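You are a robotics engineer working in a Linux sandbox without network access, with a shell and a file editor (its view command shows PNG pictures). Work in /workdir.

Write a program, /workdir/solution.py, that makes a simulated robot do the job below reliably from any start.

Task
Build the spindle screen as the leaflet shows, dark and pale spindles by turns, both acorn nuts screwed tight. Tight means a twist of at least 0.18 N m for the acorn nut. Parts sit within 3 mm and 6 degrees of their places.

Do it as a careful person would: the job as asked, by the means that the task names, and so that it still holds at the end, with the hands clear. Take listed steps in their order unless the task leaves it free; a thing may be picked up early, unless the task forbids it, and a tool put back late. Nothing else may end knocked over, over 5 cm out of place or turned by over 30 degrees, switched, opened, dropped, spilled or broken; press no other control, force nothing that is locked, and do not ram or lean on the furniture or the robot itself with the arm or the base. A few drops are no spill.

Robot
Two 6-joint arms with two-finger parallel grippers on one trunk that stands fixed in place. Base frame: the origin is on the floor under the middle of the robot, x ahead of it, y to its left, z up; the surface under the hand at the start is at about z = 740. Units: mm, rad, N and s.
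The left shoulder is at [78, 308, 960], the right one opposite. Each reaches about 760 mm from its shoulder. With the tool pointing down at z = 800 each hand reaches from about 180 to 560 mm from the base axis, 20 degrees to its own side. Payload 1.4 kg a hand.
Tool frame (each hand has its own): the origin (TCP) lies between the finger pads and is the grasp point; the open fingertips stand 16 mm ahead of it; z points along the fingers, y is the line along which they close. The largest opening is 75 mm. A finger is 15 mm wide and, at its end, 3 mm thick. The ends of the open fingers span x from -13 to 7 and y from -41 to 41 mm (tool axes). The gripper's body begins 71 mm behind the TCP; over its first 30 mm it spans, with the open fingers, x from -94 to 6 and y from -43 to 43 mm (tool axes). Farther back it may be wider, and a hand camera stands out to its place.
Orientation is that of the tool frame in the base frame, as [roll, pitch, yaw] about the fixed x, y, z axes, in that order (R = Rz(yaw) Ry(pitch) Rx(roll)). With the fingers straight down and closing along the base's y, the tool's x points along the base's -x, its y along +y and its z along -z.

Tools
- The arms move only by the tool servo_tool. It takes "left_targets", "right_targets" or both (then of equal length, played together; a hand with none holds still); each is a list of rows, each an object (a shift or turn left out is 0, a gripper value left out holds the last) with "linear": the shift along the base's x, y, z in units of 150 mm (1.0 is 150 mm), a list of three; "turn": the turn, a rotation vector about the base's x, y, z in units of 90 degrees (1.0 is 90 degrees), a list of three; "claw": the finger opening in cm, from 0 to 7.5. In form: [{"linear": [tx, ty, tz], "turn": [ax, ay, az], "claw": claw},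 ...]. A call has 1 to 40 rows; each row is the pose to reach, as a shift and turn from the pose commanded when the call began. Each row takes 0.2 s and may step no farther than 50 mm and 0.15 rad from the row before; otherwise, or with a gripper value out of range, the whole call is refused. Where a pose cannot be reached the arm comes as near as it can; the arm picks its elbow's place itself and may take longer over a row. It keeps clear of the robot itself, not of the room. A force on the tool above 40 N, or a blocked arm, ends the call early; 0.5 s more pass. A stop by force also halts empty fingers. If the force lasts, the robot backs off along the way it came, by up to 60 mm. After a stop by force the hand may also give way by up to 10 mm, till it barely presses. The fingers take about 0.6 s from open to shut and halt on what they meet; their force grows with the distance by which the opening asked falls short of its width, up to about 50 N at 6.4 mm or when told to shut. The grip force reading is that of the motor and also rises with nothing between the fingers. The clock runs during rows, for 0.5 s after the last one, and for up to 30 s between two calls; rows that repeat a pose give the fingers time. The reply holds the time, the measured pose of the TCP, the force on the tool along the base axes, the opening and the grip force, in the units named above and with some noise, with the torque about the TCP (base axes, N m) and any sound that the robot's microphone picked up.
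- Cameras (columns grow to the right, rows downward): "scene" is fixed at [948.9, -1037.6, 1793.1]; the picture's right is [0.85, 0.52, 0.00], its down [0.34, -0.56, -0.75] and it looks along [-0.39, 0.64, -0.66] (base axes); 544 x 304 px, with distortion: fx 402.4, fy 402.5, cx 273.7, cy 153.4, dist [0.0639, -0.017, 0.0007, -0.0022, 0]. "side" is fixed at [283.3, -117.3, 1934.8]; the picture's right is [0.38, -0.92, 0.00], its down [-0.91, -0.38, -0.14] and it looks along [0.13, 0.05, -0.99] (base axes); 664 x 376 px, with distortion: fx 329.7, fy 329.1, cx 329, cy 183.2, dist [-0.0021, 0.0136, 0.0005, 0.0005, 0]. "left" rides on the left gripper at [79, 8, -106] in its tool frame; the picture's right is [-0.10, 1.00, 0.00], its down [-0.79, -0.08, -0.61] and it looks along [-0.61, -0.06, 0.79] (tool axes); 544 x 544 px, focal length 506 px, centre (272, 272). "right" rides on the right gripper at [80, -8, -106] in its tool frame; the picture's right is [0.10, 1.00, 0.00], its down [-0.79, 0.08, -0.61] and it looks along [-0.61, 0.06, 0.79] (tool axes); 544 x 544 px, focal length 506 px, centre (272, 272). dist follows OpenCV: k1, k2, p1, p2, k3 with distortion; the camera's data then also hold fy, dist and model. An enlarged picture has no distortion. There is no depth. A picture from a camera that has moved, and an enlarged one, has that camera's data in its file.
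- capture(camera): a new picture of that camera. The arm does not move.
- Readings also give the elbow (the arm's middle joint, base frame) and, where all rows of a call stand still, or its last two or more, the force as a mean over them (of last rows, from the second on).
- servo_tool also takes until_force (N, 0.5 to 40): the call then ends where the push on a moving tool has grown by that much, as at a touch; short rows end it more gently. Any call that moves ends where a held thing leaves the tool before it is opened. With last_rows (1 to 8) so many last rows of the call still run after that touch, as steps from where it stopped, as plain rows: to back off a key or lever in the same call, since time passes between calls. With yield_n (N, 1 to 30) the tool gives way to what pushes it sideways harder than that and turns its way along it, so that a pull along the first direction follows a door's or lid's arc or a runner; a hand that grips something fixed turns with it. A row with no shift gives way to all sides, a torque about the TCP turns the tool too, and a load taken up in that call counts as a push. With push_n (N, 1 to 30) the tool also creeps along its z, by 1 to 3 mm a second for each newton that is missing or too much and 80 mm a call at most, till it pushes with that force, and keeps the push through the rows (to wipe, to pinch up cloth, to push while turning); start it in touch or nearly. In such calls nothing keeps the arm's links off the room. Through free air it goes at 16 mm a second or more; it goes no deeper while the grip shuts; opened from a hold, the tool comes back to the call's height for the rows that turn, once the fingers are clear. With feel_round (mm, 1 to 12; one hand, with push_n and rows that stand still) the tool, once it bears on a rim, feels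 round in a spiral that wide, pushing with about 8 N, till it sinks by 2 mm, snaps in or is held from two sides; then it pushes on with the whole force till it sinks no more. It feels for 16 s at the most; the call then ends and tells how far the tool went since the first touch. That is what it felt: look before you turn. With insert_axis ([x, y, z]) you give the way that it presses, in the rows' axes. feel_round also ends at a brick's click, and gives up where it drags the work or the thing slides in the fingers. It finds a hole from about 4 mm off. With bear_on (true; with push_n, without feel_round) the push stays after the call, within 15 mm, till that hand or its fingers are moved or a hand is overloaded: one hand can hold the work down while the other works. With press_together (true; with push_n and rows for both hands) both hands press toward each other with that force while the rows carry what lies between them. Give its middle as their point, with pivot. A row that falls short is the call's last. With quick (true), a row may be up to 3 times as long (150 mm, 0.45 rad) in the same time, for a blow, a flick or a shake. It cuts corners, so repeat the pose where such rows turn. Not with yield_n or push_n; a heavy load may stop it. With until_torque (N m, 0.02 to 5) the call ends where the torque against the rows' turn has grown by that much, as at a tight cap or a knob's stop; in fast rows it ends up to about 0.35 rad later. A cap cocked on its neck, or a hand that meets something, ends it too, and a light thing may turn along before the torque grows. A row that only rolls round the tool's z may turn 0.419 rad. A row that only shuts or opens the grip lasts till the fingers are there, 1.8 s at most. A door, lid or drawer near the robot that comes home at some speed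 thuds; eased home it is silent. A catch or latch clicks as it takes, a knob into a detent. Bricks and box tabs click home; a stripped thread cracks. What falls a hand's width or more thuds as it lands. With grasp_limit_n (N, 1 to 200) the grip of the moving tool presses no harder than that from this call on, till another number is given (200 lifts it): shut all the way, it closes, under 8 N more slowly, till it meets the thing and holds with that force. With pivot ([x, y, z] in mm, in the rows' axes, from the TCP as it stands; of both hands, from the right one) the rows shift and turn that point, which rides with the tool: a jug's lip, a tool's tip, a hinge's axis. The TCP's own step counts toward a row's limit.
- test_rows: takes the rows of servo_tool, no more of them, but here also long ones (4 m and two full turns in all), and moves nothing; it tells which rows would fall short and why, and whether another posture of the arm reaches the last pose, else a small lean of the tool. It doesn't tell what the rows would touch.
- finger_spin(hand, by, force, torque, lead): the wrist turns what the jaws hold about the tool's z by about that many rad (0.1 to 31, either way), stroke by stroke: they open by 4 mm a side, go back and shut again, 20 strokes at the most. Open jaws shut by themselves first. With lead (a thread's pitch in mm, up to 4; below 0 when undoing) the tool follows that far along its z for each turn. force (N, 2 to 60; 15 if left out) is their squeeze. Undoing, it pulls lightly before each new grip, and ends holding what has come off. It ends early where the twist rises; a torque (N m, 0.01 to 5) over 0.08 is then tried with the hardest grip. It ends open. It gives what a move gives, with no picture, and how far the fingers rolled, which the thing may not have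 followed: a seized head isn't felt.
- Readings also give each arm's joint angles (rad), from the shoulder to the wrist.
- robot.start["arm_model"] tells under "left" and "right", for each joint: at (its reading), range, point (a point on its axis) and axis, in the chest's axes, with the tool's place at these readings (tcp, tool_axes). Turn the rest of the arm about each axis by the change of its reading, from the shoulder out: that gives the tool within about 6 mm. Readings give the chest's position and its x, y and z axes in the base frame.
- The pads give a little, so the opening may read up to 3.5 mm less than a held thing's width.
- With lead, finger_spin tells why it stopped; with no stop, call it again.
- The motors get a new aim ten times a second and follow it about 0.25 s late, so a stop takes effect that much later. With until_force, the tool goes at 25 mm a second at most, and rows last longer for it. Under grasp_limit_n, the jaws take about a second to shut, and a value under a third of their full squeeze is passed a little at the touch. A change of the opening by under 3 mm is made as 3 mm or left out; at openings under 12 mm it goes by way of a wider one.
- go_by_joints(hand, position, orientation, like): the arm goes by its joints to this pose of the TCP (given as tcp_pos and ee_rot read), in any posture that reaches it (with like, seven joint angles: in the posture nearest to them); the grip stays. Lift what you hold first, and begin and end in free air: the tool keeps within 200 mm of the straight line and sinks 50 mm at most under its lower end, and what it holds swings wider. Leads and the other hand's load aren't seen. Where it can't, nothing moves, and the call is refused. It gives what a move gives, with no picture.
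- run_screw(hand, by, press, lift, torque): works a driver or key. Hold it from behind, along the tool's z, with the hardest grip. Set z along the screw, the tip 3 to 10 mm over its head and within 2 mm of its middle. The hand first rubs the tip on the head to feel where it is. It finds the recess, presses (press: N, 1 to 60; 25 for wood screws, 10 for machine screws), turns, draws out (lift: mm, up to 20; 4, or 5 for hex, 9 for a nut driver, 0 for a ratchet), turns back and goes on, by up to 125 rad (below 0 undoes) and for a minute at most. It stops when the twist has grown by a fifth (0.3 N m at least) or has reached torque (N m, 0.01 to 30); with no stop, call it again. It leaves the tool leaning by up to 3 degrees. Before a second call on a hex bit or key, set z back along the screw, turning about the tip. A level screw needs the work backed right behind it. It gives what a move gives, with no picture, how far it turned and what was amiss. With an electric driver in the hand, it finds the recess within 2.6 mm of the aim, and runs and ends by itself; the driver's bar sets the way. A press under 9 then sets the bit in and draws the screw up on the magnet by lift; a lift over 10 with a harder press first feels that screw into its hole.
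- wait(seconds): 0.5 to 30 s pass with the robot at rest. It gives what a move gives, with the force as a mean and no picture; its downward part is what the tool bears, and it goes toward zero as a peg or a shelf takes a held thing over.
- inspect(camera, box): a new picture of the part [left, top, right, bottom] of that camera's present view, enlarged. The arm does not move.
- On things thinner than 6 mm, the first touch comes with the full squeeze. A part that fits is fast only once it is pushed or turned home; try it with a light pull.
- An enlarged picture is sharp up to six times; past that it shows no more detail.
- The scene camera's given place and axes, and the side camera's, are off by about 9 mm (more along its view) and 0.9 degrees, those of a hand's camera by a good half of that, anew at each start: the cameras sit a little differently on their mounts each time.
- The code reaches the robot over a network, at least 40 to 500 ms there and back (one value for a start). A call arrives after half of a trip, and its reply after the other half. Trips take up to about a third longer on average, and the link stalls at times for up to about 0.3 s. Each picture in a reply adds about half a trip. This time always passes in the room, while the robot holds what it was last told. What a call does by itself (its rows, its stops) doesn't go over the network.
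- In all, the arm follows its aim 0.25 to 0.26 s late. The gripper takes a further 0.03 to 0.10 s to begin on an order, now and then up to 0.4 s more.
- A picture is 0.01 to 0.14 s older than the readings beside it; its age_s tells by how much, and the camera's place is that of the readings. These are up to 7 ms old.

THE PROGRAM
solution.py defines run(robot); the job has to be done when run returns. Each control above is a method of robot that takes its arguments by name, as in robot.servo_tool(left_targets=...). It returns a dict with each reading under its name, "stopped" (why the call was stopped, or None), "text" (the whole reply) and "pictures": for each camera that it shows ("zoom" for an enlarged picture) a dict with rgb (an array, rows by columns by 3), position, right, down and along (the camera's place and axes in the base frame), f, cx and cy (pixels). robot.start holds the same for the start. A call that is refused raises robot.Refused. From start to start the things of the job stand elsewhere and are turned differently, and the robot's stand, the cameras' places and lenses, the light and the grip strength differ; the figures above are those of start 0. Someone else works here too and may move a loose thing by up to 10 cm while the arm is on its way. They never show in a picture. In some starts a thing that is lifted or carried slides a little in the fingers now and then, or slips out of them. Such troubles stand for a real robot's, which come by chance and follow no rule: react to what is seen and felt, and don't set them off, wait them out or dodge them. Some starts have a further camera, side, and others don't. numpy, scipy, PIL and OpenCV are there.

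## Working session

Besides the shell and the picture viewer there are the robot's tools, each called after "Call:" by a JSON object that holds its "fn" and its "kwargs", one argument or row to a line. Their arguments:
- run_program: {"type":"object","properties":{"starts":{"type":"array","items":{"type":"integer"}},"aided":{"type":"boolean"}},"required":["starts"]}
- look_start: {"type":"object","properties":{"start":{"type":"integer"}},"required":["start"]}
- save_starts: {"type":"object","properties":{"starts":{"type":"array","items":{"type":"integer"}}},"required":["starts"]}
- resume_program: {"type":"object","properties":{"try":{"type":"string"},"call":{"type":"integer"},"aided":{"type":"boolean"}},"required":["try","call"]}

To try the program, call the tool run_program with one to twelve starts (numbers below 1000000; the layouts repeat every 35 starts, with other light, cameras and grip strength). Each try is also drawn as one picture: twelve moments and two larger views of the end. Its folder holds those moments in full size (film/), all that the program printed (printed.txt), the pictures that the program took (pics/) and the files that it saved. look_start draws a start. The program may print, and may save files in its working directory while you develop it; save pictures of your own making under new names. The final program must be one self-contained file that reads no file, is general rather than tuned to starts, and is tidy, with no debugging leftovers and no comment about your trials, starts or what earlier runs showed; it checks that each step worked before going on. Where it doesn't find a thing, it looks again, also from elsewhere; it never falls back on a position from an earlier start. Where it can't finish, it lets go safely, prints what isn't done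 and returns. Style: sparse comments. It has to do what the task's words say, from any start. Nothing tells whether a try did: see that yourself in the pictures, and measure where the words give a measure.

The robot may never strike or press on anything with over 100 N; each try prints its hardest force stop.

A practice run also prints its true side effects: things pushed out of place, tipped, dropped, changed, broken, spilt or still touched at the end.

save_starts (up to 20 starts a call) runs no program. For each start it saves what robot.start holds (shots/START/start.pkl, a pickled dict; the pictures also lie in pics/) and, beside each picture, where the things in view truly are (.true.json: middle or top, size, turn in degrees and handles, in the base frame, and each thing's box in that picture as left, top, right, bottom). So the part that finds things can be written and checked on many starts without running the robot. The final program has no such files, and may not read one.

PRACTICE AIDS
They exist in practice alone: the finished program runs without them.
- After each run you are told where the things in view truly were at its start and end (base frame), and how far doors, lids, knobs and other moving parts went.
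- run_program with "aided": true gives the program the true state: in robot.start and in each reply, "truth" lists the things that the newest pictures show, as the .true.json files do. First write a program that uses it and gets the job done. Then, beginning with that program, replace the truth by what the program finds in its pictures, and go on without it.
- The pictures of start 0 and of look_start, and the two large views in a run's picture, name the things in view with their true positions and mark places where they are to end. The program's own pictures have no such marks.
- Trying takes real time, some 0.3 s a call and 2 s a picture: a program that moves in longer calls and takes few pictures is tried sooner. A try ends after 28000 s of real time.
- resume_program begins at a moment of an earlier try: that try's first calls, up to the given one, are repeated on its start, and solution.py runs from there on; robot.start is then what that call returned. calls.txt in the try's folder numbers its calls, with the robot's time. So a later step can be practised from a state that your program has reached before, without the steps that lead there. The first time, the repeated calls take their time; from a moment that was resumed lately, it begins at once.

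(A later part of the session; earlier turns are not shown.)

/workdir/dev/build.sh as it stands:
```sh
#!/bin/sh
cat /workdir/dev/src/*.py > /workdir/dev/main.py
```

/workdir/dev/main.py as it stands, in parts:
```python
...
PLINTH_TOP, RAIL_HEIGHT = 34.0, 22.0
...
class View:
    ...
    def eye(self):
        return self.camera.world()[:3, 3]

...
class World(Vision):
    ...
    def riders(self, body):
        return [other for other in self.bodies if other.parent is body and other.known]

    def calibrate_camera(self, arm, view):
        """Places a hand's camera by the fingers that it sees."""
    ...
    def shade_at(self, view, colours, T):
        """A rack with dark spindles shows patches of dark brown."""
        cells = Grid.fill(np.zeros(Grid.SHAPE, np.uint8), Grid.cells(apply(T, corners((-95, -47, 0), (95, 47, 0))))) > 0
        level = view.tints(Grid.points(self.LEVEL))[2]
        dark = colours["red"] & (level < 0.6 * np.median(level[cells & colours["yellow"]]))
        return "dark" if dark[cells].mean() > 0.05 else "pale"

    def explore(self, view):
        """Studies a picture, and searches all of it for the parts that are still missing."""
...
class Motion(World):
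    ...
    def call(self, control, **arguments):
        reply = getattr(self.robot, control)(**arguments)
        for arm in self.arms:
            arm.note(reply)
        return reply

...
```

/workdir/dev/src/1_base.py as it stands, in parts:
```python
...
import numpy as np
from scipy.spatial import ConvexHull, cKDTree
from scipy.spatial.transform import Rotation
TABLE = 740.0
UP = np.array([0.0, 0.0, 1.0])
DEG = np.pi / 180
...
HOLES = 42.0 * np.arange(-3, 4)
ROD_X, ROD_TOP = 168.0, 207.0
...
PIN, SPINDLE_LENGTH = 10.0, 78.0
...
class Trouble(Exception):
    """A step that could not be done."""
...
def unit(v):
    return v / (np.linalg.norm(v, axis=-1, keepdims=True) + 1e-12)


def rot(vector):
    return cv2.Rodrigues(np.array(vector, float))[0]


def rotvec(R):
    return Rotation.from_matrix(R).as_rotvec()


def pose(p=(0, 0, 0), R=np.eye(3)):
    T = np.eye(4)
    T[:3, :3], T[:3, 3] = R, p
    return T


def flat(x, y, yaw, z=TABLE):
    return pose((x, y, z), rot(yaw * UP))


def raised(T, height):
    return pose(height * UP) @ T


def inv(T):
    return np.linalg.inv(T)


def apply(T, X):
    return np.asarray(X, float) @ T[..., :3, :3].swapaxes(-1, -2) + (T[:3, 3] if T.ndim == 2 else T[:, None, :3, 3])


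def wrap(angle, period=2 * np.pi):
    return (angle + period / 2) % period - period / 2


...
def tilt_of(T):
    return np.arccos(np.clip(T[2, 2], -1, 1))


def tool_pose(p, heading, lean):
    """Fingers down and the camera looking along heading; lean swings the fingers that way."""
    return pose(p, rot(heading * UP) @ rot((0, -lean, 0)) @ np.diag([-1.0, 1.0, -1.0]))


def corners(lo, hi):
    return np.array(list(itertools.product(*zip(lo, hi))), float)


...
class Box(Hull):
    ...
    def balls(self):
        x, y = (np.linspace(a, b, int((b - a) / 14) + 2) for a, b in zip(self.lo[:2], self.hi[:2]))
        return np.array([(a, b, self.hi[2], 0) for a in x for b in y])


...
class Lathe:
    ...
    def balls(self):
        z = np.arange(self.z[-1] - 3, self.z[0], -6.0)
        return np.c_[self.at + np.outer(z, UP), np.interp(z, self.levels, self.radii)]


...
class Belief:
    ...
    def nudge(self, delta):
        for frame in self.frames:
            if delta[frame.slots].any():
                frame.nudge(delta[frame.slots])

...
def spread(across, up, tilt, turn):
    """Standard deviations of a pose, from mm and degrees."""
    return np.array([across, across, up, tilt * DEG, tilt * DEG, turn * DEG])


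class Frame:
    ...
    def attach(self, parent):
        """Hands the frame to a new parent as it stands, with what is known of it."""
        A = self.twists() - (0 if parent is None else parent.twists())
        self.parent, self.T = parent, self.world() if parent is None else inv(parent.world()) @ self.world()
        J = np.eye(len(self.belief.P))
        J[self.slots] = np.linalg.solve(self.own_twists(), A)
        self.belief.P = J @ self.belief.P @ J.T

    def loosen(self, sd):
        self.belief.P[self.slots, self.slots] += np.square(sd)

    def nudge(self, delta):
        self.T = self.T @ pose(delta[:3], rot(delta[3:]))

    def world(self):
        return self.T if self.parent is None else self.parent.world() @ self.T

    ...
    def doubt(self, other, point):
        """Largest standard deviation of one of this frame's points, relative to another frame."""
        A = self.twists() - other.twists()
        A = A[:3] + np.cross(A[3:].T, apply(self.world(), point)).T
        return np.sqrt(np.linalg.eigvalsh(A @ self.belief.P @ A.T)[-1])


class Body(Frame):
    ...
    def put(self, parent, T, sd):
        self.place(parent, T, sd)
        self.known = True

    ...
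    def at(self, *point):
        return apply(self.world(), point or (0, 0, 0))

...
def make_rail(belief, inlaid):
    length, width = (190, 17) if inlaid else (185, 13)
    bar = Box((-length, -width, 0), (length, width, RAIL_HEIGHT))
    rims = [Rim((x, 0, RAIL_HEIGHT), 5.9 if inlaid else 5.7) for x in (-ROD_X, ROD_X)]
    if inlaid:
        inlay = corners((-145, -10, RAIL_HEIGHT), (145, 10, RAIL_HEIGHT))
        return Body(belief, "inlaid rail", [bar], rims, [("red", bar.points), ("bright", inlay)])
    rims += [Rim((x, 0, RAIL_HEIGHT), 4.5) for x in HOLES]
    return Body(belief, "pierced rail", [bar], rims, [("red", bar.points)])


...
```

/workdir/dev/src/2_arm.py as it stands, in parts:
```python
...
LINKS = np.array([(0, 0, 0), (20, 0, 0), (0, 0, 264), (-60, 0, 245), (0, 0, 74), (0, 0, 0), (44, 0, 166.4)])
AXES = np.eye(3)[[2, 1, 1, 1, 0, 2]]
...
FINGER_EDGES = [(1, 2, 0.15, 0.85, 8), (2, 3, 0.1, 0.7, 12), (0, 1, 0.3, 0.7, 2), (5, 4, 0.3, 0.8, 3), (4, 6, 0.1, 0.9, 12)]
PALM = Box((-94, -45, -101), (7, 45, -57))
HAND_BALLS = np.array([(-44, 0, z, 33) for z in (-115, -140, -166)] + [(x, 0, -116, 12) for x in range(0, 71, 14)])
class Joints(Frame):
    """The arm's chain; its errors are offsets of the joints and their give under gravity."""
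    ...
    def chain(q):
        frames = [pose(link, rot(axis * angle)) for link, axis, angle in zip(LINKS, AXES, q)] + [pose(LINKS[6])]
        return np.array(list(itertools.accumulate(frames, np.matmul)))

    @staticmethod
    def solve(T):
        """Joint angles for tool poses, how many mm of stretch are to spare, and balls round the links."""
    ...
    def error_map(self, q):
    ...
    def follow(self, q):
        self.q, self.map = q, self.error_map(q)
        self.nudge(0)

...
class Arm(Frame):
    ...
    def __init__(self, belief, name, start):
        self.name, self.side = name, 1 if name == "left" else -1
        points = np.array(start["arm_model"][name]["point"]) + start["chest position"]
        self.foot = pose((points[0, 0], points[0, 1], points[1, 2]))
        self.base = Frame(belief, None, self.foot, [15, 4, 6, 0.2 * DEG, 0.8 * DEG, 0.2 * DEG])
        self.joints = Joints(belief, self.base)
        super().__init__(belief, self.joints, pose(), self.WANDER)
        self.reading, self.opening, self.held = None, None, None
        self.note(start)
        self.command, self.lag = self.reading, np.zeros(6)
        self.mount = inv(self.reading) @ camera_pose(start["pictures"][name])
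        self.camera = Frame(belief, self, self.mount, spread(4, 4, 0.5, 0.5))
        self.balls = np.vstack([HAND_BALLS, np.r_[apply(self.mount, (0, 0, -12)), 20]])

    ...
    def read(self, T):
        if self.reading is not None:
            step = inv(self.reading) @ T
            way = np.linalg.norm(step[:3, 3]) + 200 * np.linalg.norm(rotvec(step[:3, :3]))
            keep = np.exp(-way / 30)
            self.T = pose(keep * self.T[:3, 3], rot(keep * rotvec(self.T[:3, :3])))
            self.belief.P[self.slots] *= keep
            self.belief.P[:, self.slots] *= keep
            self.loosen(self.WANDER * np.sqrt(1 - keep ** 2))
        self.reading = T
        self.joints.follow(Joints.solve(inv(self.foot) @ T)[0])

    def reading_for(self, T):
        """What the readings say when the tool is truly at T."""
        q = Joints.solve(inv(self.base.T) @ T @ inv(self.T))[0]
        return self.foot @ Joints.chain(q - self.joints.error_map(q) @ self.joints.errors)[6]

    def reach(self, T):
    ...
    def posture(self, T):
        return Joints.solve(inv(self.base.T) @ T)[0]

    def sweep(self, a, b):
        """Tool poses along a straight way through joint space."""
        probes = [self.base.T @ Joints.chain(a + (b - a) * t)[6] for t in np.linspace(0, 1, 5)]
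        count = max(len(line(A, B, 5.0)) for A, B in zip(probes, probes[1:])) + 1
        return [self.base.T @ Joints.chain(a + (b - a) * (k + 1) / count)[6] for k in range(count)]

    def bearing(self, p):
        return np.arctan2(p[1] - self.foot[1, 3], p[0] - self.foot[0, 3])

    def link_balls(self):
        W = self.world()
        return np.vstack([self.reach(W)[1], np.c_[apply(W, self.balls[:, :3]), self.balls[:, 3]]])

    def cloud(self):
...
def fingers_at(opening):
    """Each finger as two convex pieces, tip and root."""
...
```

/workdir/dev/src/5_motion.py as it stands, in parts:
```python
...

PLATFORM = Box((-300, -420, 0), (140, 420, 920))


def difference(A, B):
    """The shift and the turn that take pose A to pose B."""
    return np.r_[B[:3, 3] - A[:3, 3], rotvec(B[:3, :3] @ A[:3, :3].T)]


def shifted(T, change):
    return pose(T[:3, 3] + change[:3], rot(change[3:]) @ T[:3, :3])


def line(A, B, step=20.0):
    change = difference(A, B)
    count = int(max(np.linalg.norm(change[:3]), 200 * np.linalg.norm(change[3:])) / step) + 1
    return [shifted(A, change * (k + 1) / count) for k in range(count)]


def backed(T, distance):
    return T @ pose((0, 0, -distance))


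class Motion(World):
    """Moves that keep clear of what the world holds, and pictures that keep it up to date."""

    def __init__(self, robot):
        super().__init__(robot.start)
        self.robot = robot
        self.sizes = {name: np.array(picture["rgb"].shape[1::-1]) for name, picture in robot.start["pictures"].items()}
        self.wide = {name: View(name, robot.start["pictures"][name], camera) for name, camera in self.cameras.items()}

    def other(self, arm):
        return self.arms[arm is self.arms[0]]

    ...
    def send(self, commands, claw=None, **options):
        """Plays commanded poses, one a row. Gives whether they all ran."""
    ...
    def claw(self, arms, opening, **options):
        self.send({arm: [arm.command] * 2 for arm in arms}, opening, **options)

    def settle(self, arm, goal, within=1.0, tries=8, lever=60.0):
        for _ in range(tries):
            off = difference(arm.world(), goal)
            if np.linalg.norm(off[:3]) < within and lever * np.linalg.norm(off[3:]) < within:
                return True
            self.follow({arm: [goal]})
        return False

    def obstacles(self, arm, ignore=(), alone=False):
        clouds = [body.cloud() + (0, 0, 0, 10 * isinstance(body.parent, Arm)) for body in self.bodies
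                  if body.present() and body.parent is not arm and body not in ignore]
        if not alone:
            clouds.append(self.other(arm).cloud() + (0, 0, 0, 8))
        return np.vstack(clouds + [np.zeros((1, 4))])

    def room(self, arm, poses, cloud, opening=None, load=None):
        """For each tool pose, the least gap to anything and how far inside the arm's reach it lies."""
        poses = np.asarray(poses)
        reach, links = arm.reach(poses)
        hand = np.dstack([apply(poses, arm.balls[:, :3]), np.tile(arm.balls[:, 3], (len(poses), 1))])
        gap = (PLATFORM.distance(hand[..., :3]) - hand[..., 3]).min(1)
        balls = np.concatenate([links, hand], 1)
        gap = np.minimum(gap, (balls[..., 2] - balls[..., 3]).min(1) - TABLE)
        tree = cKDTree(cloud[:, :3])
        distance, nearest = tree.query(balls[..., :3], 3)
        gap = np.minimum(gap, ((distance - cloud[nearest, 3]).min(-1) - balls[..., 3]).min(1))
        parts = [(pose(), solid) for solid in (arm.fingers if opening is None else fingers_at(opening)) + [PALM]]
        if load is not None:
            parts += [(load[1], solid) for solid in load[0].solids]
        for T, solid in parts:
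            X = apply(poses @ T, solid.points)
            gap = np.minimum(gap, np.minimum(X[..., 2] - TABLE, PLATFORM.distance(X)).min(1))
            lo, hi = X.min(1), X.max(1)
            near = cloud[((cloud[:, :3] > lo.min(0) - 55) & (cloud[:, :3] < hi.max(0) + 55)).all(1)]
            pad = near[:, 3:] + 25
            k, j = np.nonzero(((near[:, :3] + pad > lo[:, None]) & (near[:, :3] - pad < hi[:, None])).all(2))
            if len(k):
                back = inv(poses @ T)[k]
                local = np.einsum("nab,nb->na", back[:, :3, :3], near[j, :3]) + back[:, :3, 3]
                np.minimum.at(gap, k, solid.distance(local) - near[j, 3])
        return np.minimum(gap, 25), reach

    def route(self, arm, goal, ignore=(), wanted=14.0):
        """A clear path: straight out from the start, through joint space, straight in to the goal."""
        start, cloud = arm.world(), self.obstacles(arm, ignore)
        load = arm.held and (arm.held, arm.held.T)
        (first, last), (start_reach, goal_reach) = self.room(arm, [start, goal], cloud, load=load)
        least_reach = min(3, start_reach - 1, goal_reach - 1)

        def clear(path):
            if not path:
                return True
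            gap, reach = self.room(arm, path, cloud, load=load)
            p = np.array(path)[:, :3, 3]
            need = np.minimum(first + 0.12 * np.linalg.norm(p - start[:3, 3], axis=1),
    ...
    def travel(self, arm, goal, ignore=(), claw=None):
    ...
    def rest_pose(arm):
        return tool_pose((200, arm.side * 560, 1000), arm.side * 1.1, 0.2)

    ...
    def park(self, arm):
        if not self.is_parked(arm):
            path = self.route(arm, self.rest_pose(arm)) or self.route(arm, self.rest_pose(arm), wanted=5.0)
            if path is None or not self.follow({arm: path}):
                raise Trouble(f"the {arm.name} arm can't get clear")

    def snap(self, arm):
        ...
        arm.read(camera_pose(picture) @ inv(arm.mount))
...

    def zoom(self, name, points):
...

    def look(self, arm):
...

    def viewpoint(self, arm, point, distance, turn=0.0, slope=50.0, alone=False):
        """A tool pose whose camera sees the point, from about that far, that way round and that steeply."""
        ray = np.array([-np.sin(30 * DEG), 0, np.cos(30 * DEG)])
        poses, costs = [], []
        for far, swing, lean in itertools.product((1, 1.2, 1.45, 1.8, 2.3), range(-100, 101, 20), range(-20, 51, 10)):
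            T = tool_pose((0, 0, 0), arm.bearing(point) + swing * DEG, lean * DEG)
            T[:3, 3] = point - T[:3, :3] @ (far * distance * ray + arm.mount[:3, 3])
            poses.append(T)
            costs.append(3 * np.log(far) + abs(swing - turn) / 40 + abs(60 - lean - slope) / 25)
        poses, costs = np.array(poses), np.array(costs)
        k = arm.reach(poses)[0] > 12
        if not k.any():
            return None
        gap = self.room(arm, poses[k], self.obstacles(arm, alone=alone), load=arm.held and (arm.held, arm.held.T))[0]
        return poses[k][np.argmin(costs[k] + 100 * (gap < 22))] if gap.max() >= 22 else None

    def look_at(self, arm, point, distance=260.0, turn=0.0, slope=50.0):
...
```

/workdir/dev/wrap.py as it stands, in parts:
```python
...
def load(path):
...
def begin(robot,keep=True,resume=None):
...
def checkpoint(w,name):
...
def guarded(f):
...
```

```bash
cd /workdir
python - <<'EOF'
p='/workdir/dev/src/2_arm.py'; s=open(p).read()
s=s.replace('''        frames = [pose(link, rot(axis * angle)) for link, axis, angle in zip(LINKS, AXES, q)] + [pose(LINKS[6])]
        return np.array(list(itertools.accumulate(frames, np.matmul)))
''','''        """The six joints' frames and the tool's, along the first axis."""
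        turns = Rotation.from_rotvec((q[..., None] * AXES).reshape(-1, 3)).as_matrix()
        frames = np.tile(np.eye(4), q.shape[:-1] + (7, 1, 1))
        frames[..., :3, 3], frames[..., :6, :3, :3] = LINKS, turns.reshape(q.shape + (3, 3))
        return np.array(list(itertools.accumulate(np.moveaxis(frames, -3, 0), np.matmul)))
''')
s=s.replace('''        q = Joints.solve(inv(self.base.T) @ T @ inv(self.T))[0]
        return self.foot @ Joints.chain(q - self.joints.error_map(q) @ self.joints.errors)[6]
''','''        q = self.posture(T @ inv(self.T))
        errors = self.joints.error_map(q.reshape(-1, 6).mean(0)) @ self.joints.errors
        return self.foot @ Joints.chain(q - errors)[6]
''')
a=s.index("        probes = [self.base.T"); b=s.index("    def bearing")
s=s[:a]+'''        probes = self.base.T @ Joints.chain(np.linspace(a, b, 5))[6]
        count = int(max(map(way, probes, probes[1:])) / 5) + 2
        return list(self.base.T @ Joints.chain(np.linspace(a, b, count)[1:])[6])

'''+s[b:]
s=s.replace('''            step = inv(self.reading) @ T
            way = np.linalg.norm(step[:3, 3]) + 200 * np.linalg.norm(rotvec(step[:3, :3]))
            keep = np.exp(-way / 30)
''','''            keep = np.exp(-way(self.reading, T) / 25)
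''')
s=s.replace("PALM = Box((-94, -45, -101), (7, 45, -57))","PALM = Box((-94, -46, -101), (7, 46, -57))")
s=s.replace("apply(self.mount, (0, 0, -12)), 20]","apply(self.mount, (0, 0, -14)), 18]")
open(p,'w').write(s)
p='/workdir/dev/src/1_base.py'; s=open(p).read()
s=s.replace('''def wrap(angle''','''def difference(A, B):
    """The shift and the turn that take pose A to pose B."""
    return np.r_[B[:3, 3] - A[:3, 3], rotvec(B[:3, :3] @ A[:3, :3].T)]


def shifted(T, change):
    return pose(T[:3, 3] + change[:3], rot(change[3:]) @ T[:3, :3])


def way(A, B):
    change = difference(A, B)
    return max(norm(change[:3]), 200 * norm(change[3:]))


def line(A, B, step=20.0):
    change, count = difference(A, B), int(way(A, B) / step) + 1
    return [shifted(A, change * (k + 1) / count) for k in range(count)]


def backed(T, distance):
    return T @ pose((0, 0, -distance))


def wrap(angle''')
s=s.replace("from scipy.spatial import","from numpy.linalg import inv, norm\nfrom scipy.spatial import")
s=s.replace('''def inv(T):
    return np.linalg.inv(T)


''','')
open(p,'w').write(s)
import glob
for p in glob.glob('/workdir/dev/src/*.py'):
    s=open(p).read(); open(p,'w').write(s.replace('np.linalg.norm','norm'))
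p='/workdir/dev/src/5_motion.py'; s=open(p).read()
a=s.index("PLATFORM = "); b=s.index("class Motion")
s=s[:a]+'''ROBOT = [Box((-300, -430, 797), (150, 430, 851))] + [Lathe([(42, 851), (42, 1010)], (60, y, 0)) for y in (-300, 300)]
ROBOT_EDGES = np.array([(150, y, z, 0) for y in range(-430, 431, 10) for z in (797, 851)] +
                       [(x, y, z, 0) for x in range(0, 150, 10) for y in (-430, 430) for z in (797, 851)] +
                       [(60, y, z, 42) for y in (-300, 300) for z in range(860, 1000, 20)], float)
TABLE_TOP = Box((-2000, -2000, 0), (2000, 2000, TABLE))


def gaps(poses, balls, parts, cloud, walls):
    """For each pose, the least gap from its balls and solid parts to a cloud of balls and to solid walls."""
    distance, nearest = cKDTree(cloud[:, :3]).query(balls[..., :3], 3)
    gap = (np.min([(distance - cloud[nearest, 3]).min(-1)] + [wall.distance(balls[..., :3]) for wall in walls], 0)
           - balls[..., 3]).min(1)
    for T, solid in parts:
        X = apply(poses @ T, solid.points)
        gap = np.min([gap] + [wall.distance(X).min(1) for wall in walls], 0)
        lo, hi = X.min(1), X.max(1)
        near = cloud[((cloud[:, :3] > lo.min(0) - 80) & (cloud[:, :3] < hi.max(0) + 80)).all(1)]
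        pad = near[:, 3:] + 30
        k, j = np.nonzero(((near[:, :3] + pad > lo[:, None]) & (near[:, :3] - pad < hi[:, None])).all(2))
        if len(k):
            back = inv(poses @ T)[k]
            local = np.einsum("nab,nb->na", back[:, :3, :3], near[j, :3]) + back[:, :3, 3]
            np.minimum.at(gap, k, solid.distance(local) - near[j, 3])
    return gap


'''+s[b:]
a=s.index("    def settle"); b=s.index("    def obstacles")
s=s[:a]+'''    def steer(self, goals, point=(0, 0, 0), turn=(0, 0, 0), drop=False, **options):
        """Takes up part of the way to true poses; with friction in the joints, all of it would overshoot."""
        commands = {}
        for arm, goal in goals.items():
            T = arm.world()
            lever = T[:3, :3] @ point
            shift = (apply(goal, point) - apply(T, point)) * (0.6, 0.6, 1 if drop else 0.7)
            spin = difference(T, goal)[3:] * turn
            poses = line(arm.command, shifted(arm.command, np.r_[shift - np.cross(spin, lever), spin]), 9)
            commands[arm] = poses + poses[-1:]
        return self.send(commands, **options)

    def settle(self, arm, goal, within=1.2, tries=5):
        for k in range(tries):
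            off = difference(arm.world(), goal)
            askew = norm(off[3:]) > 1.2 * DEG
            if norm(off[:3]) < within and not askew or not self.steer({arm: goal}, turn=0.6 * askew):
                break
        return norm(difference(arm.world(), goal)[:3])

'''+s[b:]
s=s.replace("return np.vstack(clouds + [np.zeros((1, 4))])","return np.vstack(clouds + [ROBOT_EDGES])")
a=s.index("        poses = np.asarray(poses)\n"); b=s.index("    def route")
s=s[:a]+'''        poses = np.asarray(poses)
        reach, links = arm.reach(poses)
        hand = [(pose(), solid) for solid in (arm.fingers if opening is None else fingers_at(opening)) + [PALM]]
        carried = [(load.T, solid) for solid in load.solids] if load else []
        gap = gaps(poses, np.concatenate([links[:, 3:], arm.hand_balls(poses)], 1), hand + carried, cloud, ROBOT + [TABLE_TOP])
        # The robot keeps a margin to its own body, going by its readings.
        near = poses[:, 0, 3] < 370
        if near.any():
            read = arm.reading_for(poses[near])
            gap[near] = np.minimum(gap[near], gaps(read, arm.hand_balls(read), hand, ROBOT_EDGES, ROBOT) - 9)
        return np.minimum(gap, 25), reach

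'''+s[b:]
s=s.replace("        load = arm.held and (arm.held, arm.held.T)\n","").replace("load=load","load=arm.held").replace("load=arm.held and (arm.held, arm.held.T)","load=arm.held")
open(p,'w').write(s)
p='/workdir/dev/src/2_arm.py'; s=open(p).read()
s=s.replace('''    def link_balls(self):
        W = self.world()
        return np.vstack([self.reach(W)[1], np.c_[apply(W, self.balls[:, :3]), self.balls[:, 3]]])
''','''    def hand_balls(self, poses):
        return np.dstack([apply(poses, self.balls[:, :3]), np.tile(self.balls[:, 3], (len(poses), 1))])

    def link_balls(self):
        return np.vstack([self.reach(self.world())[1], self.hand_balls(self.world()[None])[0]])
''')
open(p,'w').write(s)
EOF
cat > dev/src/6_job.py <<'EOF'
# ---------------------------------------------------------------- taking and placing

class Grips:
    """The ways to hold one kind of part: tool poses in its frame, with a cost for each."""

    def __init__(self, width, turns, ways):
        self.width, self.opening = width, width + 16
        self.turns = np.array([flat(0, 0, 2 * np.pi * k / turns, 0) for k in range(turns)])
        self.poses, self.costs = (np.array(column) for column in zip(*ways))


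def rail_grips(width):
    return Grips(width, 2, [(pose((x, 0, 21 + abs(tilt) / 5), rot((tilt * DEG, 0, 0))) @ tool_pose((0, 0, 0), 0, lean * DEG),
                             abs(x) / 20 + abs(lean - 10) / 25 + abs(tilt) / 6)
                            for x in (-42, -21, 0, 21, 42) for lean in range(-20, 41, 10) for tilt in (-24, -12, 0, 12, 24)])


SPINDLE_GRIPS = Grips(15, 24, [(tool_pose((0, 0, z), 0, lean * DEG), abs(lean - 25) / 30 + (z - 44) / 15)
                               for z in (44, 58) for lean in range(-30, 61, 10)])
NUT_GRIPS = Grips(27, 24, [(tool_pose((0, 0, 20 - abs(lean) / 10), 0, lean * DEG), abs(lean) / 10) for lean in range(-30, 41, 10)])
GRIPS = {"dark spindle": SPINDLE_GRIPS, "pale spindle": SPINDLE_GRIPS, "nut": NUT_GRIPS,
         "pierced rail": rail_grips(26), "inlaid rail": rail_grips(34)}


class Handling(Motion):
    def stances(self, arm, body, site, rises=(0, 25), which=slice(None)):
        """For each grip on the part at this site, the best tool pose and what it is worth."""
        grips = GRIPS[body.name]
        poses = site @ grips.turns @ grips.poses[which][:, None]
        shape, poses = poses.shape[:2], poses.reshape(-1, 4, 4)
        worth = np.min([arm.reach(raised(poses, rise))[0] for rise in rises], 0) / 3
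        cloud = self.obstacles(arm, [body], alone=True)
        for rise in rises:
            k = worth > 0
            if k.any():
                worth[k] = np.minimum(worth[k], 2 * self.room(arm, raised(poses[k], rise), cloud, grips.opening, floor=-3)[0] - 3)
        worth = (np.minimum(worth, 10) - 0.7 * np.abs(arm.posture(poses)[:, 5]) * (worth > 0)).reshape(shape)
        return worth.max(1), poses.reshape(*shape, 4, 4)[np.arange(shape[0]), worth.argmax(1)]

    def plan(self, bodies, site, rises=(0, 25), which=slice(None)):
        """The best way to bring one of these parts to the site: worth, arm, part, and both tool poses."""
        options = []
        for arm in self.arms:
            there, targets = self.stances(arm, bodies[0], site, rises, which)
            for body in bodies if there.max() > 0 else ():
                here, sources = self.stances(arm, body, body.world(), (0, 25), which)
                least = np.minimum(here, there)
                merit = np.where(least > 0, least + 0.1 * (here + there) - GRIPS[body.name].costs[which], -99)
                k = merit.argmax()
                options.append((merit[k], least[k], arm, body, sources[k], targets[k]))
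        return max(options, key=lambda option: option[0], default=(0, -99, None, None, None, None))[1:]

    def door(self, arm, T, ignore, opening):
        """A pose from which the hand can slide straight to T."""
        doors = [backed(raised(T, 15), 35), raised(T, 45), backed(T, 45), T @ pose((35, 0, -25)), raised(T, 25), backed(T, 25)]
        cloud, merits = self.obstacles(arm, ignore, alone=True), []
        for k, door in enumerate(doors):
            gap, reach = self.room(arm, line(T, door, 8), cloud, opening, floor=-3)
            merits.append(min(gap.min(), reach.min() / 2, 8) + 0.1 * min(gap[-1], 14) - 0.3 * k)
        return doors[np.argmax(merits)]

    def take(self, arm, body, stance):
        grips, known_at = GRIPS[body.name], body.world()
        door = self.door(arm, stance, [body], grips.opening)
        self.make_way(arm, stance)
        if abs(arm.opening - grips.opening) > 3:
            self.claw([arm], grips.opening)
        self.travel(arm, door)
        for share in (0.6, 1):
            there = self.look(arm)
            change = body.world() @ inv(known_at)
            goal = change @ stance if len(grips.turns) == 2 else pose(apply(change, stance[:3, 3]), stance[:3, :3])
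            note("seen", there.get(body), body.doubt(arm, (0, 0, 20)), difference(stance, goal))
            if not there.get(body):
                raise Trouble(f"the {body.name} is not where it was")
            self.follow({arm: [shifted(goal, (1 - share) * difference(stance, door))]}, step=10)
        note("settled", self.settle(arm, goal), difference(arm.world(), goal))
        self.claw([arm], 0)
        note("opening", arm.opening, arm.force)
        if abs(arm.opening - grips.width) > 4:
            self.claw([arm], grips.opening)
            raise Trouble(f"the fingers missed the {body.name}")
        arm.held = body
        body.attach(arm)
        self.centre_in_fingers(body)
        self.look(arm)
        note("in hand", body.T[:3, 3], np.degrees(rotvec(body.T[:3, :3] @ grips.poses[0][:3, :3])))
        start = arm.world()
        for rise in (6, 13, 24):
            self.steer({arm: raised(start, rise)}, body.T[:3, 3], drop=True)
        note("lifted", difference(start, arm.world()), arm.force, arm.opening)

    def centre_in_fingers(self, body):
        """Shut fingers bring a part midway between their pads and square to them."""
        T = body.T
        if "rail" in body.name:
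            across = T[:3, 1] * np.sign(T[1, 1])
            R = rot(np.cross(across, (0, 1, 0)))
        else:
            R = rot(np.cross(T[:3, 2], T[:3, 2] * (1, 0, 1)))
        body.T = pose((R @ T[:3, 3]) * (1, 0, 1), R @ T[:3, :3])
        body.loosen(spread(0.4, 0.5, 0.7, 0.3))

    def aim(self, arm, site, tool):
        """The tool pose, near the given one, that has the held part at the site."""
        T = tool @ arm.held.T
        if len(GRIPS[arm.held.name].turns) == 2:
            R = site[:3, :3] @ rot(np.pi * UP * (site[:3, 0] @ T[:3, 0] < 0))
        else:
            axis = np.cross(T[:3, 2], site[:3, 2])
            R = rot(unit(axis) * np.arctan2(norm(axis), T[:3, 2] @ site[:3, 2])) @ T[:3, :3]
        return pose(site[:3, 3], R) @ inv(arm.held.T)

    def miss(self, arm, goal):
        """How far the held part's foot or ends are beside and above where the goal has them."""
        points = apply(arm.held.T, [(x, 0, 0) for x in ((-ROD_X, ROD_X) if "rail" in arm.held.name else (0,))])
        off = apply(arm.world(), points) - apply(goal, points)
        return norm(off[:, :2], axis=1).max(), off[:, 2]

    def descend(self, arm, goal, height, level=False):
        rail = "rail" in arm.held.name
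        turn = 0.6 if level else 0.5 * rail * (np.abs(arm.held.world()[:3, 1]) + UP)
        done = self.steer({arm: raised(goal, height)}, arm.held.T[:3, 3], turn, drop=True)
        note("   down", height, *self.miss(arm, goal), arm.force)
        return done

    def let_go(self, arm, holder, place, sd):
        body = arm.held
        self.claw([arm], GRIPS[body.name].opening)
        arm.held = None
        body.put(holder, place, sd)
        self.follow({arm: [self.door(arm, arm.world(), [body], arm.opening)]}, step=10)

    def insert(self, arm, holder, seat, stance, mouth, within, force):
        """Lowers the held part into its seat, which it enters at the height of the mouth. Gives the height left."""
        body = arm.held
        self.make_way(arm, stance)
        self.travel(arm, raised(self.aim(arm, holder.world() @ seat, stance), mouth + 19))
        for attempt in range(6):
            self.watch(arm, holder, attempt)
            goal = self.aim(arm, holder.world() @ seat, stance)
            if norm(difference(arm.world(), goal)[3:]) > 1.2 * DEG or self.miss(arm, goal)[0] > 4:
                self.descend(arm, goal, mouth + 19, level=True)
            self.descend(arm, goal, mouth + 13)
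            self.descend(arm, goal, mouth + 8)
            self.look(arm)
            goal = self.aim(arm, holder.world() @ seat, stance)
            self.descend(arm, goal, mouth + 3)
            if self.miss(arm, goal)[0] < within:
                idle = arm.force[2]
                height = self.miss(arm, goal)[1].mean()
                for _ in range(40):
                    inside = height < mouth - 4.5
                    if height < -1 or arm.force[2] - idle > (force if inside else 4.5):
                        break
                    if inside and height > 20:
                        self.descend(arm, goal, max(height - 12, 14))
                    else:
                        self.nudge(arm, np.r_[0, 0, -4 if height > mouth + 1 or inside else -2.5])
                        note("   push", *self.miss(arm, goal), arm.force)
                    height = self.miss(arm, goal)[1].mean()
                if height < mouth - 4.5:
                    return height
                note("MISSED")
            self.descend(arm, goal, mouth + 19)
        raise Trouble(f"the {body.name} does not go in")

    def watch(self, arm, holder, attempt):
        before = arm.held.T
        self.look(arm)
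        if "rail" in arm.held.name or arm.held.name == "nut":
            helper = self.other(arm)
            point = arm.held.at() if arm.held.name == "nut" else max((arm.held.at(x, 0, 0) for x in (-ROD_X, ROD_X)), key=lambda p: p[1] * helper.side)
            for turn in (-60, 10) if attempt == 0 else (-50 + 20 * attempt,):
                self.look_at(helper, point - 15 * UP, 200, turn * helper.side, 25)
                note("helper", difference(before, arm.held.T), "doubt", arm.held.doubt(holder, (0, 0, 0) if arm.held.name == "nut" else (ROD_X, 0, 0)))
        note("in hand", difference(before, arm.held.T), "doubt", arm.held.doubt(holder, (0, 0, 0)))

    def make_way(self, arm, stance):
        if self.room(arm, [stance, raised(stance, 60)], self.other(arm).cloud() + (0, 0, 0, 50), floor=-99)[0].min() < 20:
            self.park(self.other(arm))


class Builder(Handling):
    def survey(self):
        self.follow({arm: [tool_pose((*arm.world()[:2, 3], 1015), 0, 0.35), self.rest_pose(arm)] for arm in self.arms},
                    step=30)
        for name in sorted(self.cameras, reverse=True):
            self.explore(self.zoom(name, corners((130, -600, TABLE), (780, 600, TABLE))))
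        for arm in self.arms:
            for rack in self.racks.values():
                if rack.known and rack.at()[1] * arm.side > 0:
                    self.travel(arm, self.viewpoint(arm, rack.at(), 300))
                    view = self.snap(arm)
                    self.calibrate_camera(arm, view)
                    self.explore(view)
            self.look_at(arm, self.plinth.at(0, 0, 40), 330)
            self.look_at(arm, np.array([260, 0, TABLE]), 300, -50 * arm.side, 60)
            self.look_at(arm, self.plinth.at(0, 0, 40), 220, -50 * arm.side, 35)
            self.park(arm)

    def fill(self, holder, level, k, shade):
        seat = pose((HOLES[k], 0, level - PIN))
        worth, arm, spindle, source, target = self.plan(self.riders(self.racks[shade]), holder.world() @ seat, (0, 30))
        note("PLAN", k, shade, worth, arm and arm.name, arm and np.degrees(np.arccos(-source[2, 2])))
        self.take(arm, spindle, source)
        note("seated", self.insert(arm, holder, seat, target, PIN, 1.3, 8))
        self.nudge(arm, 3 * UP)
        self.let_go(arm, holder, seat, self.SEATED)
        there = self.look(arm)
        note("stands", there.get(spindle), spindle.T[:3, 3] - seat[:3, 3], np.degrees(tilt_of(spindle.T)))

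    def fit_rail(self, rail, level):
        seat, mouth = pose(level * UP), ROD_TOP - level
        worth, arm, _, source, target = self.plan([rail], self.plinth.world() @ seat, (0, mouth / 2, mouth + 20))
        note("PLAN", rail, worth, arm and arm.name, arm and (inv(rail.world()) @ source)[:3, 2:].T)
        self.take(arm, rail, source)
        note("seated", self.insert(arm, self.plinth, seat, target, mouth, 1.6, 10))
        self.look(arm)
        self.nudge(arm, 3 * UP)
        self.let_go(arm, self.plinth, seat, spread(0.4, 1.5, 0.4, 0.1))
        there = self.look(arm)
        note("lies", there.get(rail), difference(seat, rail.T))

    def fit_nut(self, x):
        seat = pose((x, 0, ROD_TOP))
        worth, arm, nut, source, target = self.plan([n for n in self.nuts if n.parent is None], self.plinth.world() @ seat, (0, 16), slice(3, 4))
        note("PLAN", nut, worth, arm and arm.name)
        self.take(arm, nut, source)
        self.travel(arm, raised(self.aim(arm, self.plinth.world() @ seat, target), 16))
        self.watch(arm, self.plinth, 0)
        goal = self.aim(arm, self.plinth.world() @ seat, target)
        self.descend(arm, goal, 16, True)
        for h in (11, 7, 3):
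            self.descend(arm, goal, h)
        return arm, goal


def note(*values):
    pass
EOF
python - <<'EOF'
p='/workdir/dev/src/5_motion.py'; s=open(p).read()
s=s.replace("def room(self, arm, poses, cloud, opening=None, load=None):","def room(self, arm, poses, cloud, opening=None, load=None, floor=0.0):")
s=s.replace("hand + carried, cloud, ROBOT + [TABLE_TOP])","hand + carried, cloud,\n                   ROBOT + [Box((-2000, -2000, 0), (2000, 2000, TABLE + floor))])")
s=s.replace("TABLE_TOP = Box((-2000, -2000, 0), (2000, 2000, TABLE))\n","")
open(p,'w').write(s)
EOF
sh dev/build.sh
cat > /tmp/t10.py <<'EOF'
import sys; sys.path.insert(0,'/workdir/dev')
from wrap import *
for r in('012_start6','012_start26'):
    w,_=load('/workdir/runs/%s/ov/009.pkl'%r); w.__class__=Builder
    for k in range(7):
        t=time.time(); sh='pale' if k%2 else 'dark'
        worth,arm,sp,src,tg=w.plan(w.riders(w.racks[sh]),w.plinth.world()@pose((HOLES[k],0,24)),(0,30))
        print(k,'%.1fs'%(time.time()-t),round(worth,1),arm and (arm.name,tg[:3,3],np.degrees(np.arcsin(-tg[2,0])).round(),np.degrees(arm.posture(tg)),np.degrees(arm.posture(src))))
    for rail,level in((w.pierced,92),(w.inlaid,172)):
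      if rail.known:
        worth,arm,sp,src,tg=w.plan([rail],w.plinth.world()@pose(level*UP),(0,(207-level)/2,227-level)); print(rail.name,worth,arm and (arm.name,(inv(rail.world())@src)[:3,2:].T,np.degrees(arm.posture(tg))))
    for x in(-168,168):
        worth,arm,sp,src,tg=w.plan(w.nuts,w.plinth.world()@pose((x,0,207)),(0,16),slice(3,4)); print('nut',worth,arm and (arm.name,np.degrees(arm.posture(src)),np.degrees(arm.posture(tg))))
EOF
python /tmp/t10.py
```

```text
0 0.6s 9.6 ('left', array([ 405.75, -121.11,  808.  ]), np.float64(50.0), array([-48.35,  40.64, 104.09, -12.97,  13.19,  10.91]), array([-16.36,   8.32, 162.21, -31.54, -30.62, -29.56]))
1 0.6s 9.9 ('right', array([409.7, -79.3, 808. ]), np.float64(20.0), array([ 31.23,  34.36, 102.02,  24.68,   1.81,   6.52]), array([  2.96,  29.62, 114.04,  17.44,   0.17,   0.04]))
2 0.7s 9.9 ('left', array([413.65, -37.48, 808.  ]), np.float64(30.0), array([-43.81,  37.7 ,  97.99,  15.05,   3.53,   5.58]), array([ 22.72,  10.59, 144.17,  -4.29,  -1.6 ,  -1.92]))
3 0.6s 10.0 ('right', array([417.6 ,   4.33, 808.  ]), np.float64(30.0), array([39.12, 37.98, 98.58, 14.29, -0.75,  0.  ]), array([  2.96,  24.33, 125.87,   0.9 ,   0.18,   0.01]))
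4 0.7s 10.0 ('left', array([421.54,  46.14, 808.  ]), np.float64(30.0), array([-35.71,  29.07, 112.62,   8.92,   0.01,  -0.36]), array([ 22.72,  10.59, 144.17,  -4.29,  -1.6 ,  -1.92]))
5 0.5s 9.9 ('right', array([425.49,  87.96, 808.  ]), np.float64(30.0), array([46.08, 50.62, 75.55, 24.78,  2.64,  6.08]), array([  2.96,  24.33, 125.87,   0.9 ,   0.18,   0.01]))
6 0.6s 9.9 ('left', array([429.44, 129.77, 808.  ]), np.float64(-0.0), array([-26.08,  44.95,  82.67,  53.  ,   0.08,   9.32]), array([ -3.41,  27.21, 116.76,  36.74,  -0.29,   1.41]))
pierced rail 8.71380104431029 ('left', array([[-0.5 ,  0.  , -0.87],
       [ 0.  ,  0.  , 21.  ]]), array([-35.3 ,  35.09,  89.32,  40.12,  25.86,  56.36]))
nut -2.167807007711412 ('right', array([ 30.66,   7.03, 159.97,  13.94,  -0.51, 120.78]), array([ 14.27,  20.36,  85.12,  75.56,  -0.23, 109.78]))
nut 8.487152722095157 ('left', array([-26.71,  24.17, 132.94,  23.52,   0.09,  50.93]), array([-12.98,  28.57,  72.4 ,  79.67,  -0.06, -67.58]))
0 0.5s 9.9 ('left', array([436.26, -57.  , 807.98]), np.float64(50.0), array([-41.51,  37.84, 110.15, -17.  ,   8.17,   6.68]), array([ 13.03,  19.06, 150.46, -39.12,   2.59,   2.77]))
1 0.7s 10.0 ('right', array([430.54, -15.39, 807.98]), np.float64(30.0), array([35.77, 38.33, 97.82, 14.49, -1.36, -1.4 ]), array([ 11.9 ,   6.08, 151.14,  -6.38,  -0.57,  -0.7 ]))
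2 0.6s 10.0 ('left', array([424.82,  26.21, 807.99]), np.float64(30.0), array([-36.87,  33.72, 105.32,  11.5 ,   0.2 ,   0.08]), array([  8.09,  29.82, 115.85,   4.85,  -0.98,  -0.8 ]))
3 0.7s 9.9 ('right', array([419.1 ,  67.82, 807.99]), np.float64(30.0), array([44.68, 47.23, 81.64, 21.88,  3.01,  6.37]), array([ 11.9 ,   6.08, 151.14,  -6.38,  -0.57,  -0.7 ]))
4 0.6s 9.9 ('left', array([413.38, 109.43, 808.  ]), np.float64(30.0), array([-29.11,  24.26, 120.72,   5.76,  -3.47,  -6.16]), array([  8.09,  29.82, 115.85,   4.85,  -0.98,  -0.8 ]))
5 0.6s 10.0 ('left', array([407.66, 151.04, 808.  ]), np.float64(40.0), array([-23.41,  16.78, 137.82, -14.03,  -0.87,  -1.05]), array([-64.86,  57.55,  69.4 ,  13.49,  -1.55,  -2.55]))
6 0.5s 9.9 ('left', array([401.94, 192.65, 808.01]), np.float64(-0.0), array([-17.86,  37.72,  95.77,  47.07,  -0.05,   4.18]), array([ 8.31, 52.61, 72.21, 55.7 , -0.45, -0.96]))
pierced rail 7.989582429104072 ('left', array([[-0.34,  0.  , -0.94],
       [ 0.  ,  0.  , 21.  ]]), array([-31.24,  33.07,  91.43,  43.09,  15.45,  49.03]))
nut -99 None
nut 9.058305374512324 ('left', array([ 20.22,  25.45, 131.08,  23.88,  -0.37,   5.08]), array([-16.68,  21.45,  82.91,  76.19,  -0.06,  50.36]))
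```

```bash
cd /workdir; cat > solution.py <<'EOF'
import sys; sys.path.insert(0,'/workdir/dev')
from wrap import *
def run(robot):
    w=begin(robot)
    def job():
        w.survey(); checkpoint(w,'survey')
        for k in (0,6,2,4,1,3,5): w.fill(w.plinth,PLINTH_TOP,k,'pale' if k%2 else 'dark')
        checkpoint(w,'row1'); w.fit_rail(w.pierced,92); checkpoint(w,'rail1')
        for k in (0,6,2,4,1,3,5): w.fill(w.pierced,RAIL_HEIGHT,k,'dark' if k%2 else 'pale')
        checkpoint(w,'row2'); w.fit_rail(w.inlaid,172); checkpoint(w,'rail2')
        arm,goal=w.fit_nut(max((-168,168),key=lambda x:w.plinth.at(x,0,0)[1])); checkpoint(w,'nut')
        for _ in range(4):
            w.nudge(arm,-2.5*UP); note('push',*w.miss(arm,goal),arm.force)
        w.look(arm)
        r=w.call('finger_spin',hand=arm.name,by=6.0,force=20,torque=0.25,lead=1.25); note(r['text'],*w.miss(arm,goal)); w.look(arm)
    guarded(job)
EOF
```

```text
(no output)
```

Call:
{"fn": "run_program", "kwargs": {
  "starts": [6,41,17]
}}

```text
start 6: the program ran to its end; ended at 980 s after 585 calls; force stops 0; side effects: sc acorn1 is still touched; picture: runs/017_start6/film.png
truly, at the start (base frame, mm): screen plinth middle [425.0, 3.0, 843.0], turned 85.0 degrees; bobbin spindle middle [439.0, -278.0, 789.0], turned -102.0 degrees; ball spindle middle [326.0, 369.0, 789.0], turned -65.0 degrees; bobbin spindle middle [429.0, -327.0, 789.0], turned -102.0 degrees; ball spindle middle [304.0, 415.0, 789.0], turned -65.0 degrees; ball spindle middle [347.0, 324.0, 789.0], turned -65.0 degrees; bobbin spindle middle [418.0, -375.0, 789.0], turned -102.0 degrees; ball spindle middle [368.0, 279.0, 789.0], turned -65.0 degrees; bobbin spindle middle [408.0, -424.0, 789.0],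 turned -102.0 degrees; ball spindle middle [365.0, 415.0, 789.0], turned -65.0 degrees; ball spindle middle [386.0, 370.0, 789.0], turned -65.0 degrees; bobbin spindle middle [477.0, -363.0, 789.0], turned -102.0 degrees; ball spindle middle [407.0, 325.0, 789.0], turned -65.0 degrees; bobbin spindle middle [467.0, -411.0, 789.0], turned -102.0 degrees; pierced rail middle [301.0, -116.0, 751.0], turned -88.0 degrees; inlaid rail middle [223.0, 93.0, 751.0], turned -87.0 degrees
truly, at the end (base frame, mm): screen plinth middle [425.0, 3.0, 843.0], turned 85.0 degrees; bobbin spindle middle [425.0, 3.0, 803.0], turned -35.0 degrees; ball spindle middle [434.0, 86.0, 883.0], turned -81.0 degrees; bobbin spindle middle [421.0, -39.0, 883.0], turned -65.0 degrees; ball spindle middle [429.0, 45.0, 803.0], turned -125.0 degrees; ball spindle middle [421.0, -38.0, 803.0], turned -125.0 degrees; bobbin spindle middle [417.0, -80.0, 803.0], turned -35.0 degrees; ball spindle middle [413.0, -122.0, 803.0], turned -156.0 degrees; bobbin spindle middle [430.0, 45.0, 883.0], turned -36.0 degrees; ball spindle middle [437.0, 129.0, 803.0], turned -126.0 degrees; ball spindle middle [418.0, -81.0, 883.0], turned -157.0 degrees; bobbin spindle middle [433.0, 87.0, 803.0], turned -21.0 degrees; ball spindle middle [425.0, 3.0, 883.0], turned -81.0 degrees; bobbin spindle middle [413.0, -122.0, 883.0], turned -51.0 degrees; pierced rail middle [426.0, 3.0, 843.0], turned -96.0 degrees; inlaid rail middle [426.0, 4.0, 923.0], turned -96.0 degrees

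start 41: the program ran to its end; ended at 1024 s after 577 calls; force stops 0; side effects: sc acorn1 is still touched; picture: runs/017_start41/film.png
truly, at the start (base frame, mm): screen plinth middle [425.0, 3.0, 843.0], turned 85.0 degrees; bobbin spindle middle [439.0, -278.0, 789.0], turned -102.0 degrees; ball spindle middle [326.0, 369.0, 789.0], turned -65.0 degrees; bobbin spindle middle [429.0, -327.0, 789.0], turned -102.0 degrees; ball spindle middle [304.0, 415.0, 789.0], turned -65.0 degrees; ball spindle middle [347.0, 324.0, 789.0], turned -65.0 degrees; bobbin spindle middle [418.0, -375.0, 789.0], turned -102.0 degrees; ball spindle middle [368.0, 279.0, 789.0], turned -65.0 degrees; bobbin spindle middle [408.0, -424.0, 789.0], turned -102.0 degrees; ball spindle middle [365.0, 415.0, 789.0], turned -65.0 degrees; ball spindle middle [386.0, 370.0, 789.0], turned -65.0 degrees; bobbin spindle middle [477.0, -363.0, 789.0], turned -102.0 degrees; ball spindle middle [407.0, 325.0, 789.0], turned -65.0 degrees; bobbin spindle middle [467.0, -411.0, 789.0], turned -102.0 degrees; pierced rail middle [301.0, -116.0, 751.0], turned -88.0 degrees; inlaid rail middle [223.0, 93.0, 751.0], turned -87.0 degrees
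truly, at the end (base frame, mm): screen plinth middle [425.0, 4.0, 843.0], turned 85.0 degrees; bobbin spindle middle [425.0, 4.0, 803.0], turned -37.0 degrees; ball spindle middle [434.0, 88.0, 883.0], turned -80.0 degrees; bobbin spindle middle [422.0, -38.0, 883.0], turned -65.0 degrees; ball spindle middle [429.0, 45.0, 803.0], turned -125.0 degrees; ball spindle middle [421.0, -38.0, 803.0], turned -126.0 degrees; bobbin spindle middle [417.0, -80.0, 803.0], turned -95.0 degrees; ball spindle middle [413.0, -122.0, 803.0], turned -156.0 degrees; bobbin spindle middle [429.0, 46.0, 883.0], turned -34.0 degrees; ball spindle middle [437.0, 129.0, 803.0], turned -126.0 degrees; ball spindle middle [418.0, -80.0, 883.0], turned -155.0 degrees; bobbin spindle middle [433.0, 88.0, 803.0], turned -21.0 degrees; ball spindle middle [425.0, 4.0, 883.0], turned -81.0 degrees; bobbin spindle middle [413.0, -121.0, 883.0], turned -50.0 degrees; pierced rail middle [426.0, 4.0, 843.0], turned -96.0 degrees; inlaid rail middle [426.0, 4.0, 923.0], turned -96.0 degrees

start 17: the program ran to its end; ended at 953 s after 579 calls; force stops 0; side effects: none; picture: runs/017_start17/film.png
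truly, at the start (base frame, mm): screen plinth middle [447.0, 110.0, 843.0], turned 96.0 degrees; bobbin spindle middle [369.0, -226.0, 789.0], turned -61.0 degrees; ball spindle middle [432.0, 520.0, 789.0], turned -113.0 degrees; bobbin spindle middle [393.0, -270.0, 789.0], turned -61.0 degrees; ball spindle middle [451.0, 566.0, 789.0], turned -113.0 degrees; ball spindle middle [413.0, 474.0, 789.0], turned -113.0 degrees; bobbin spindle middle [417.0, -314.0, 789.0], turned -61.0 degrees; ball spindle middle [393.0, 428.0, 789.0], turned -113.0 degrees; bobbin spindle middle [442.0, -357.0, 789.0], turned -61.0 degrees; ball spindle middle [492.0, 522.0, 789.0], turned -113.0 degrees; ball spindle middle [473.0, 476.0, 789.0], turned -113.0 degrees; bobbin spindle middle [453.0, -265.0, 789.0], turned -61.0 degrees; ball spindle middle [454.0, 430.0, 789.0], turned -113.0 degrees; bobbin spindle middle [478.0, -309.0, 789.0], turned -61.0 degrees; pierced rail middle [282.0, 33.0, 751.0], turned -86.0 degrees; inlaid rail middle [213.0, 88.0, 751.0], turned 90.0 degrees
truly, at the end (base frame, mm): screen plinth middle [448.0, 110.0, 843.0], turned 96.0 degrees; bobbin spindle middle [457.0, 26.0, 803.0], turned -70.0 degrees; ball spindle middle [440.0, 193.0, 883.0], turned -130.0 degrees; bobbin spindle middle [448.0, 110.0, 803.0], turned -54.0 degrees; ball spindle middle [449.0, 110.0, 883.0], turned -146.0 degrees; ball spindle middle [444.0, 152.0, 803.0], turned -159.0 degrees; bobbin spindle middle [462.0, -15.0, 883.0], turned -67.0 degrees; ball spindle middle [462.0, -15.0, 803.0], turned 170.0 degrees; bobbin spindle middle [435.0, 235.0, 883.0], turned -8.0 degrees; ball spindle middle [458.0, 26.0, 883.0], turned 155.0 degrees; ball spindle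 middle [452.0, 68.0, 803.0], turned -159.0 degrees; bobbin spindle middle [453.0, 68.0, 883.0], turned -26.0 degrees; ball spindle middle [434.0, 235.0, 803.0], turned -145.0 degrees; bobbin spindle middle [444.0, 152.0, 883.0], turned -7.0 degrees; pierced rail middle [448.0, 110.0, 843.0], turned -84.0 degrees; inlaid rail middle [448.0, 109.0, 923.0], turned 96.0 degrees
Traceback (most recent call last):
  File "/workdir/dev/wrap.py", line 67, in guarded
    try: f()
         ~^^
  File "solution.py", line 11, in job
    arm,goal=w.fit_nut(max((-168,168),key=lambda x:w.plinth.at(x,0,0)[1])); checkpoint(w,'nut')
             ~~~~~~~~~^^^^^^^^^^^^^^^^^^^^^^^^^^^^^^^^^^^^^^^^^^^^^^^^^^^^
  File "/workdir/dev/main.py", line 1434, in fit_nut
    self.take(arm, nut, source)
    ~~~~~~~~~^^^^^^^^^^^^^^^^^^
  File "/workdir/dev/main.py", line 1280, in take
    raise Trouble(f"the {body.name} is not where it was")
main.Trouble: the nut is not where it was
```

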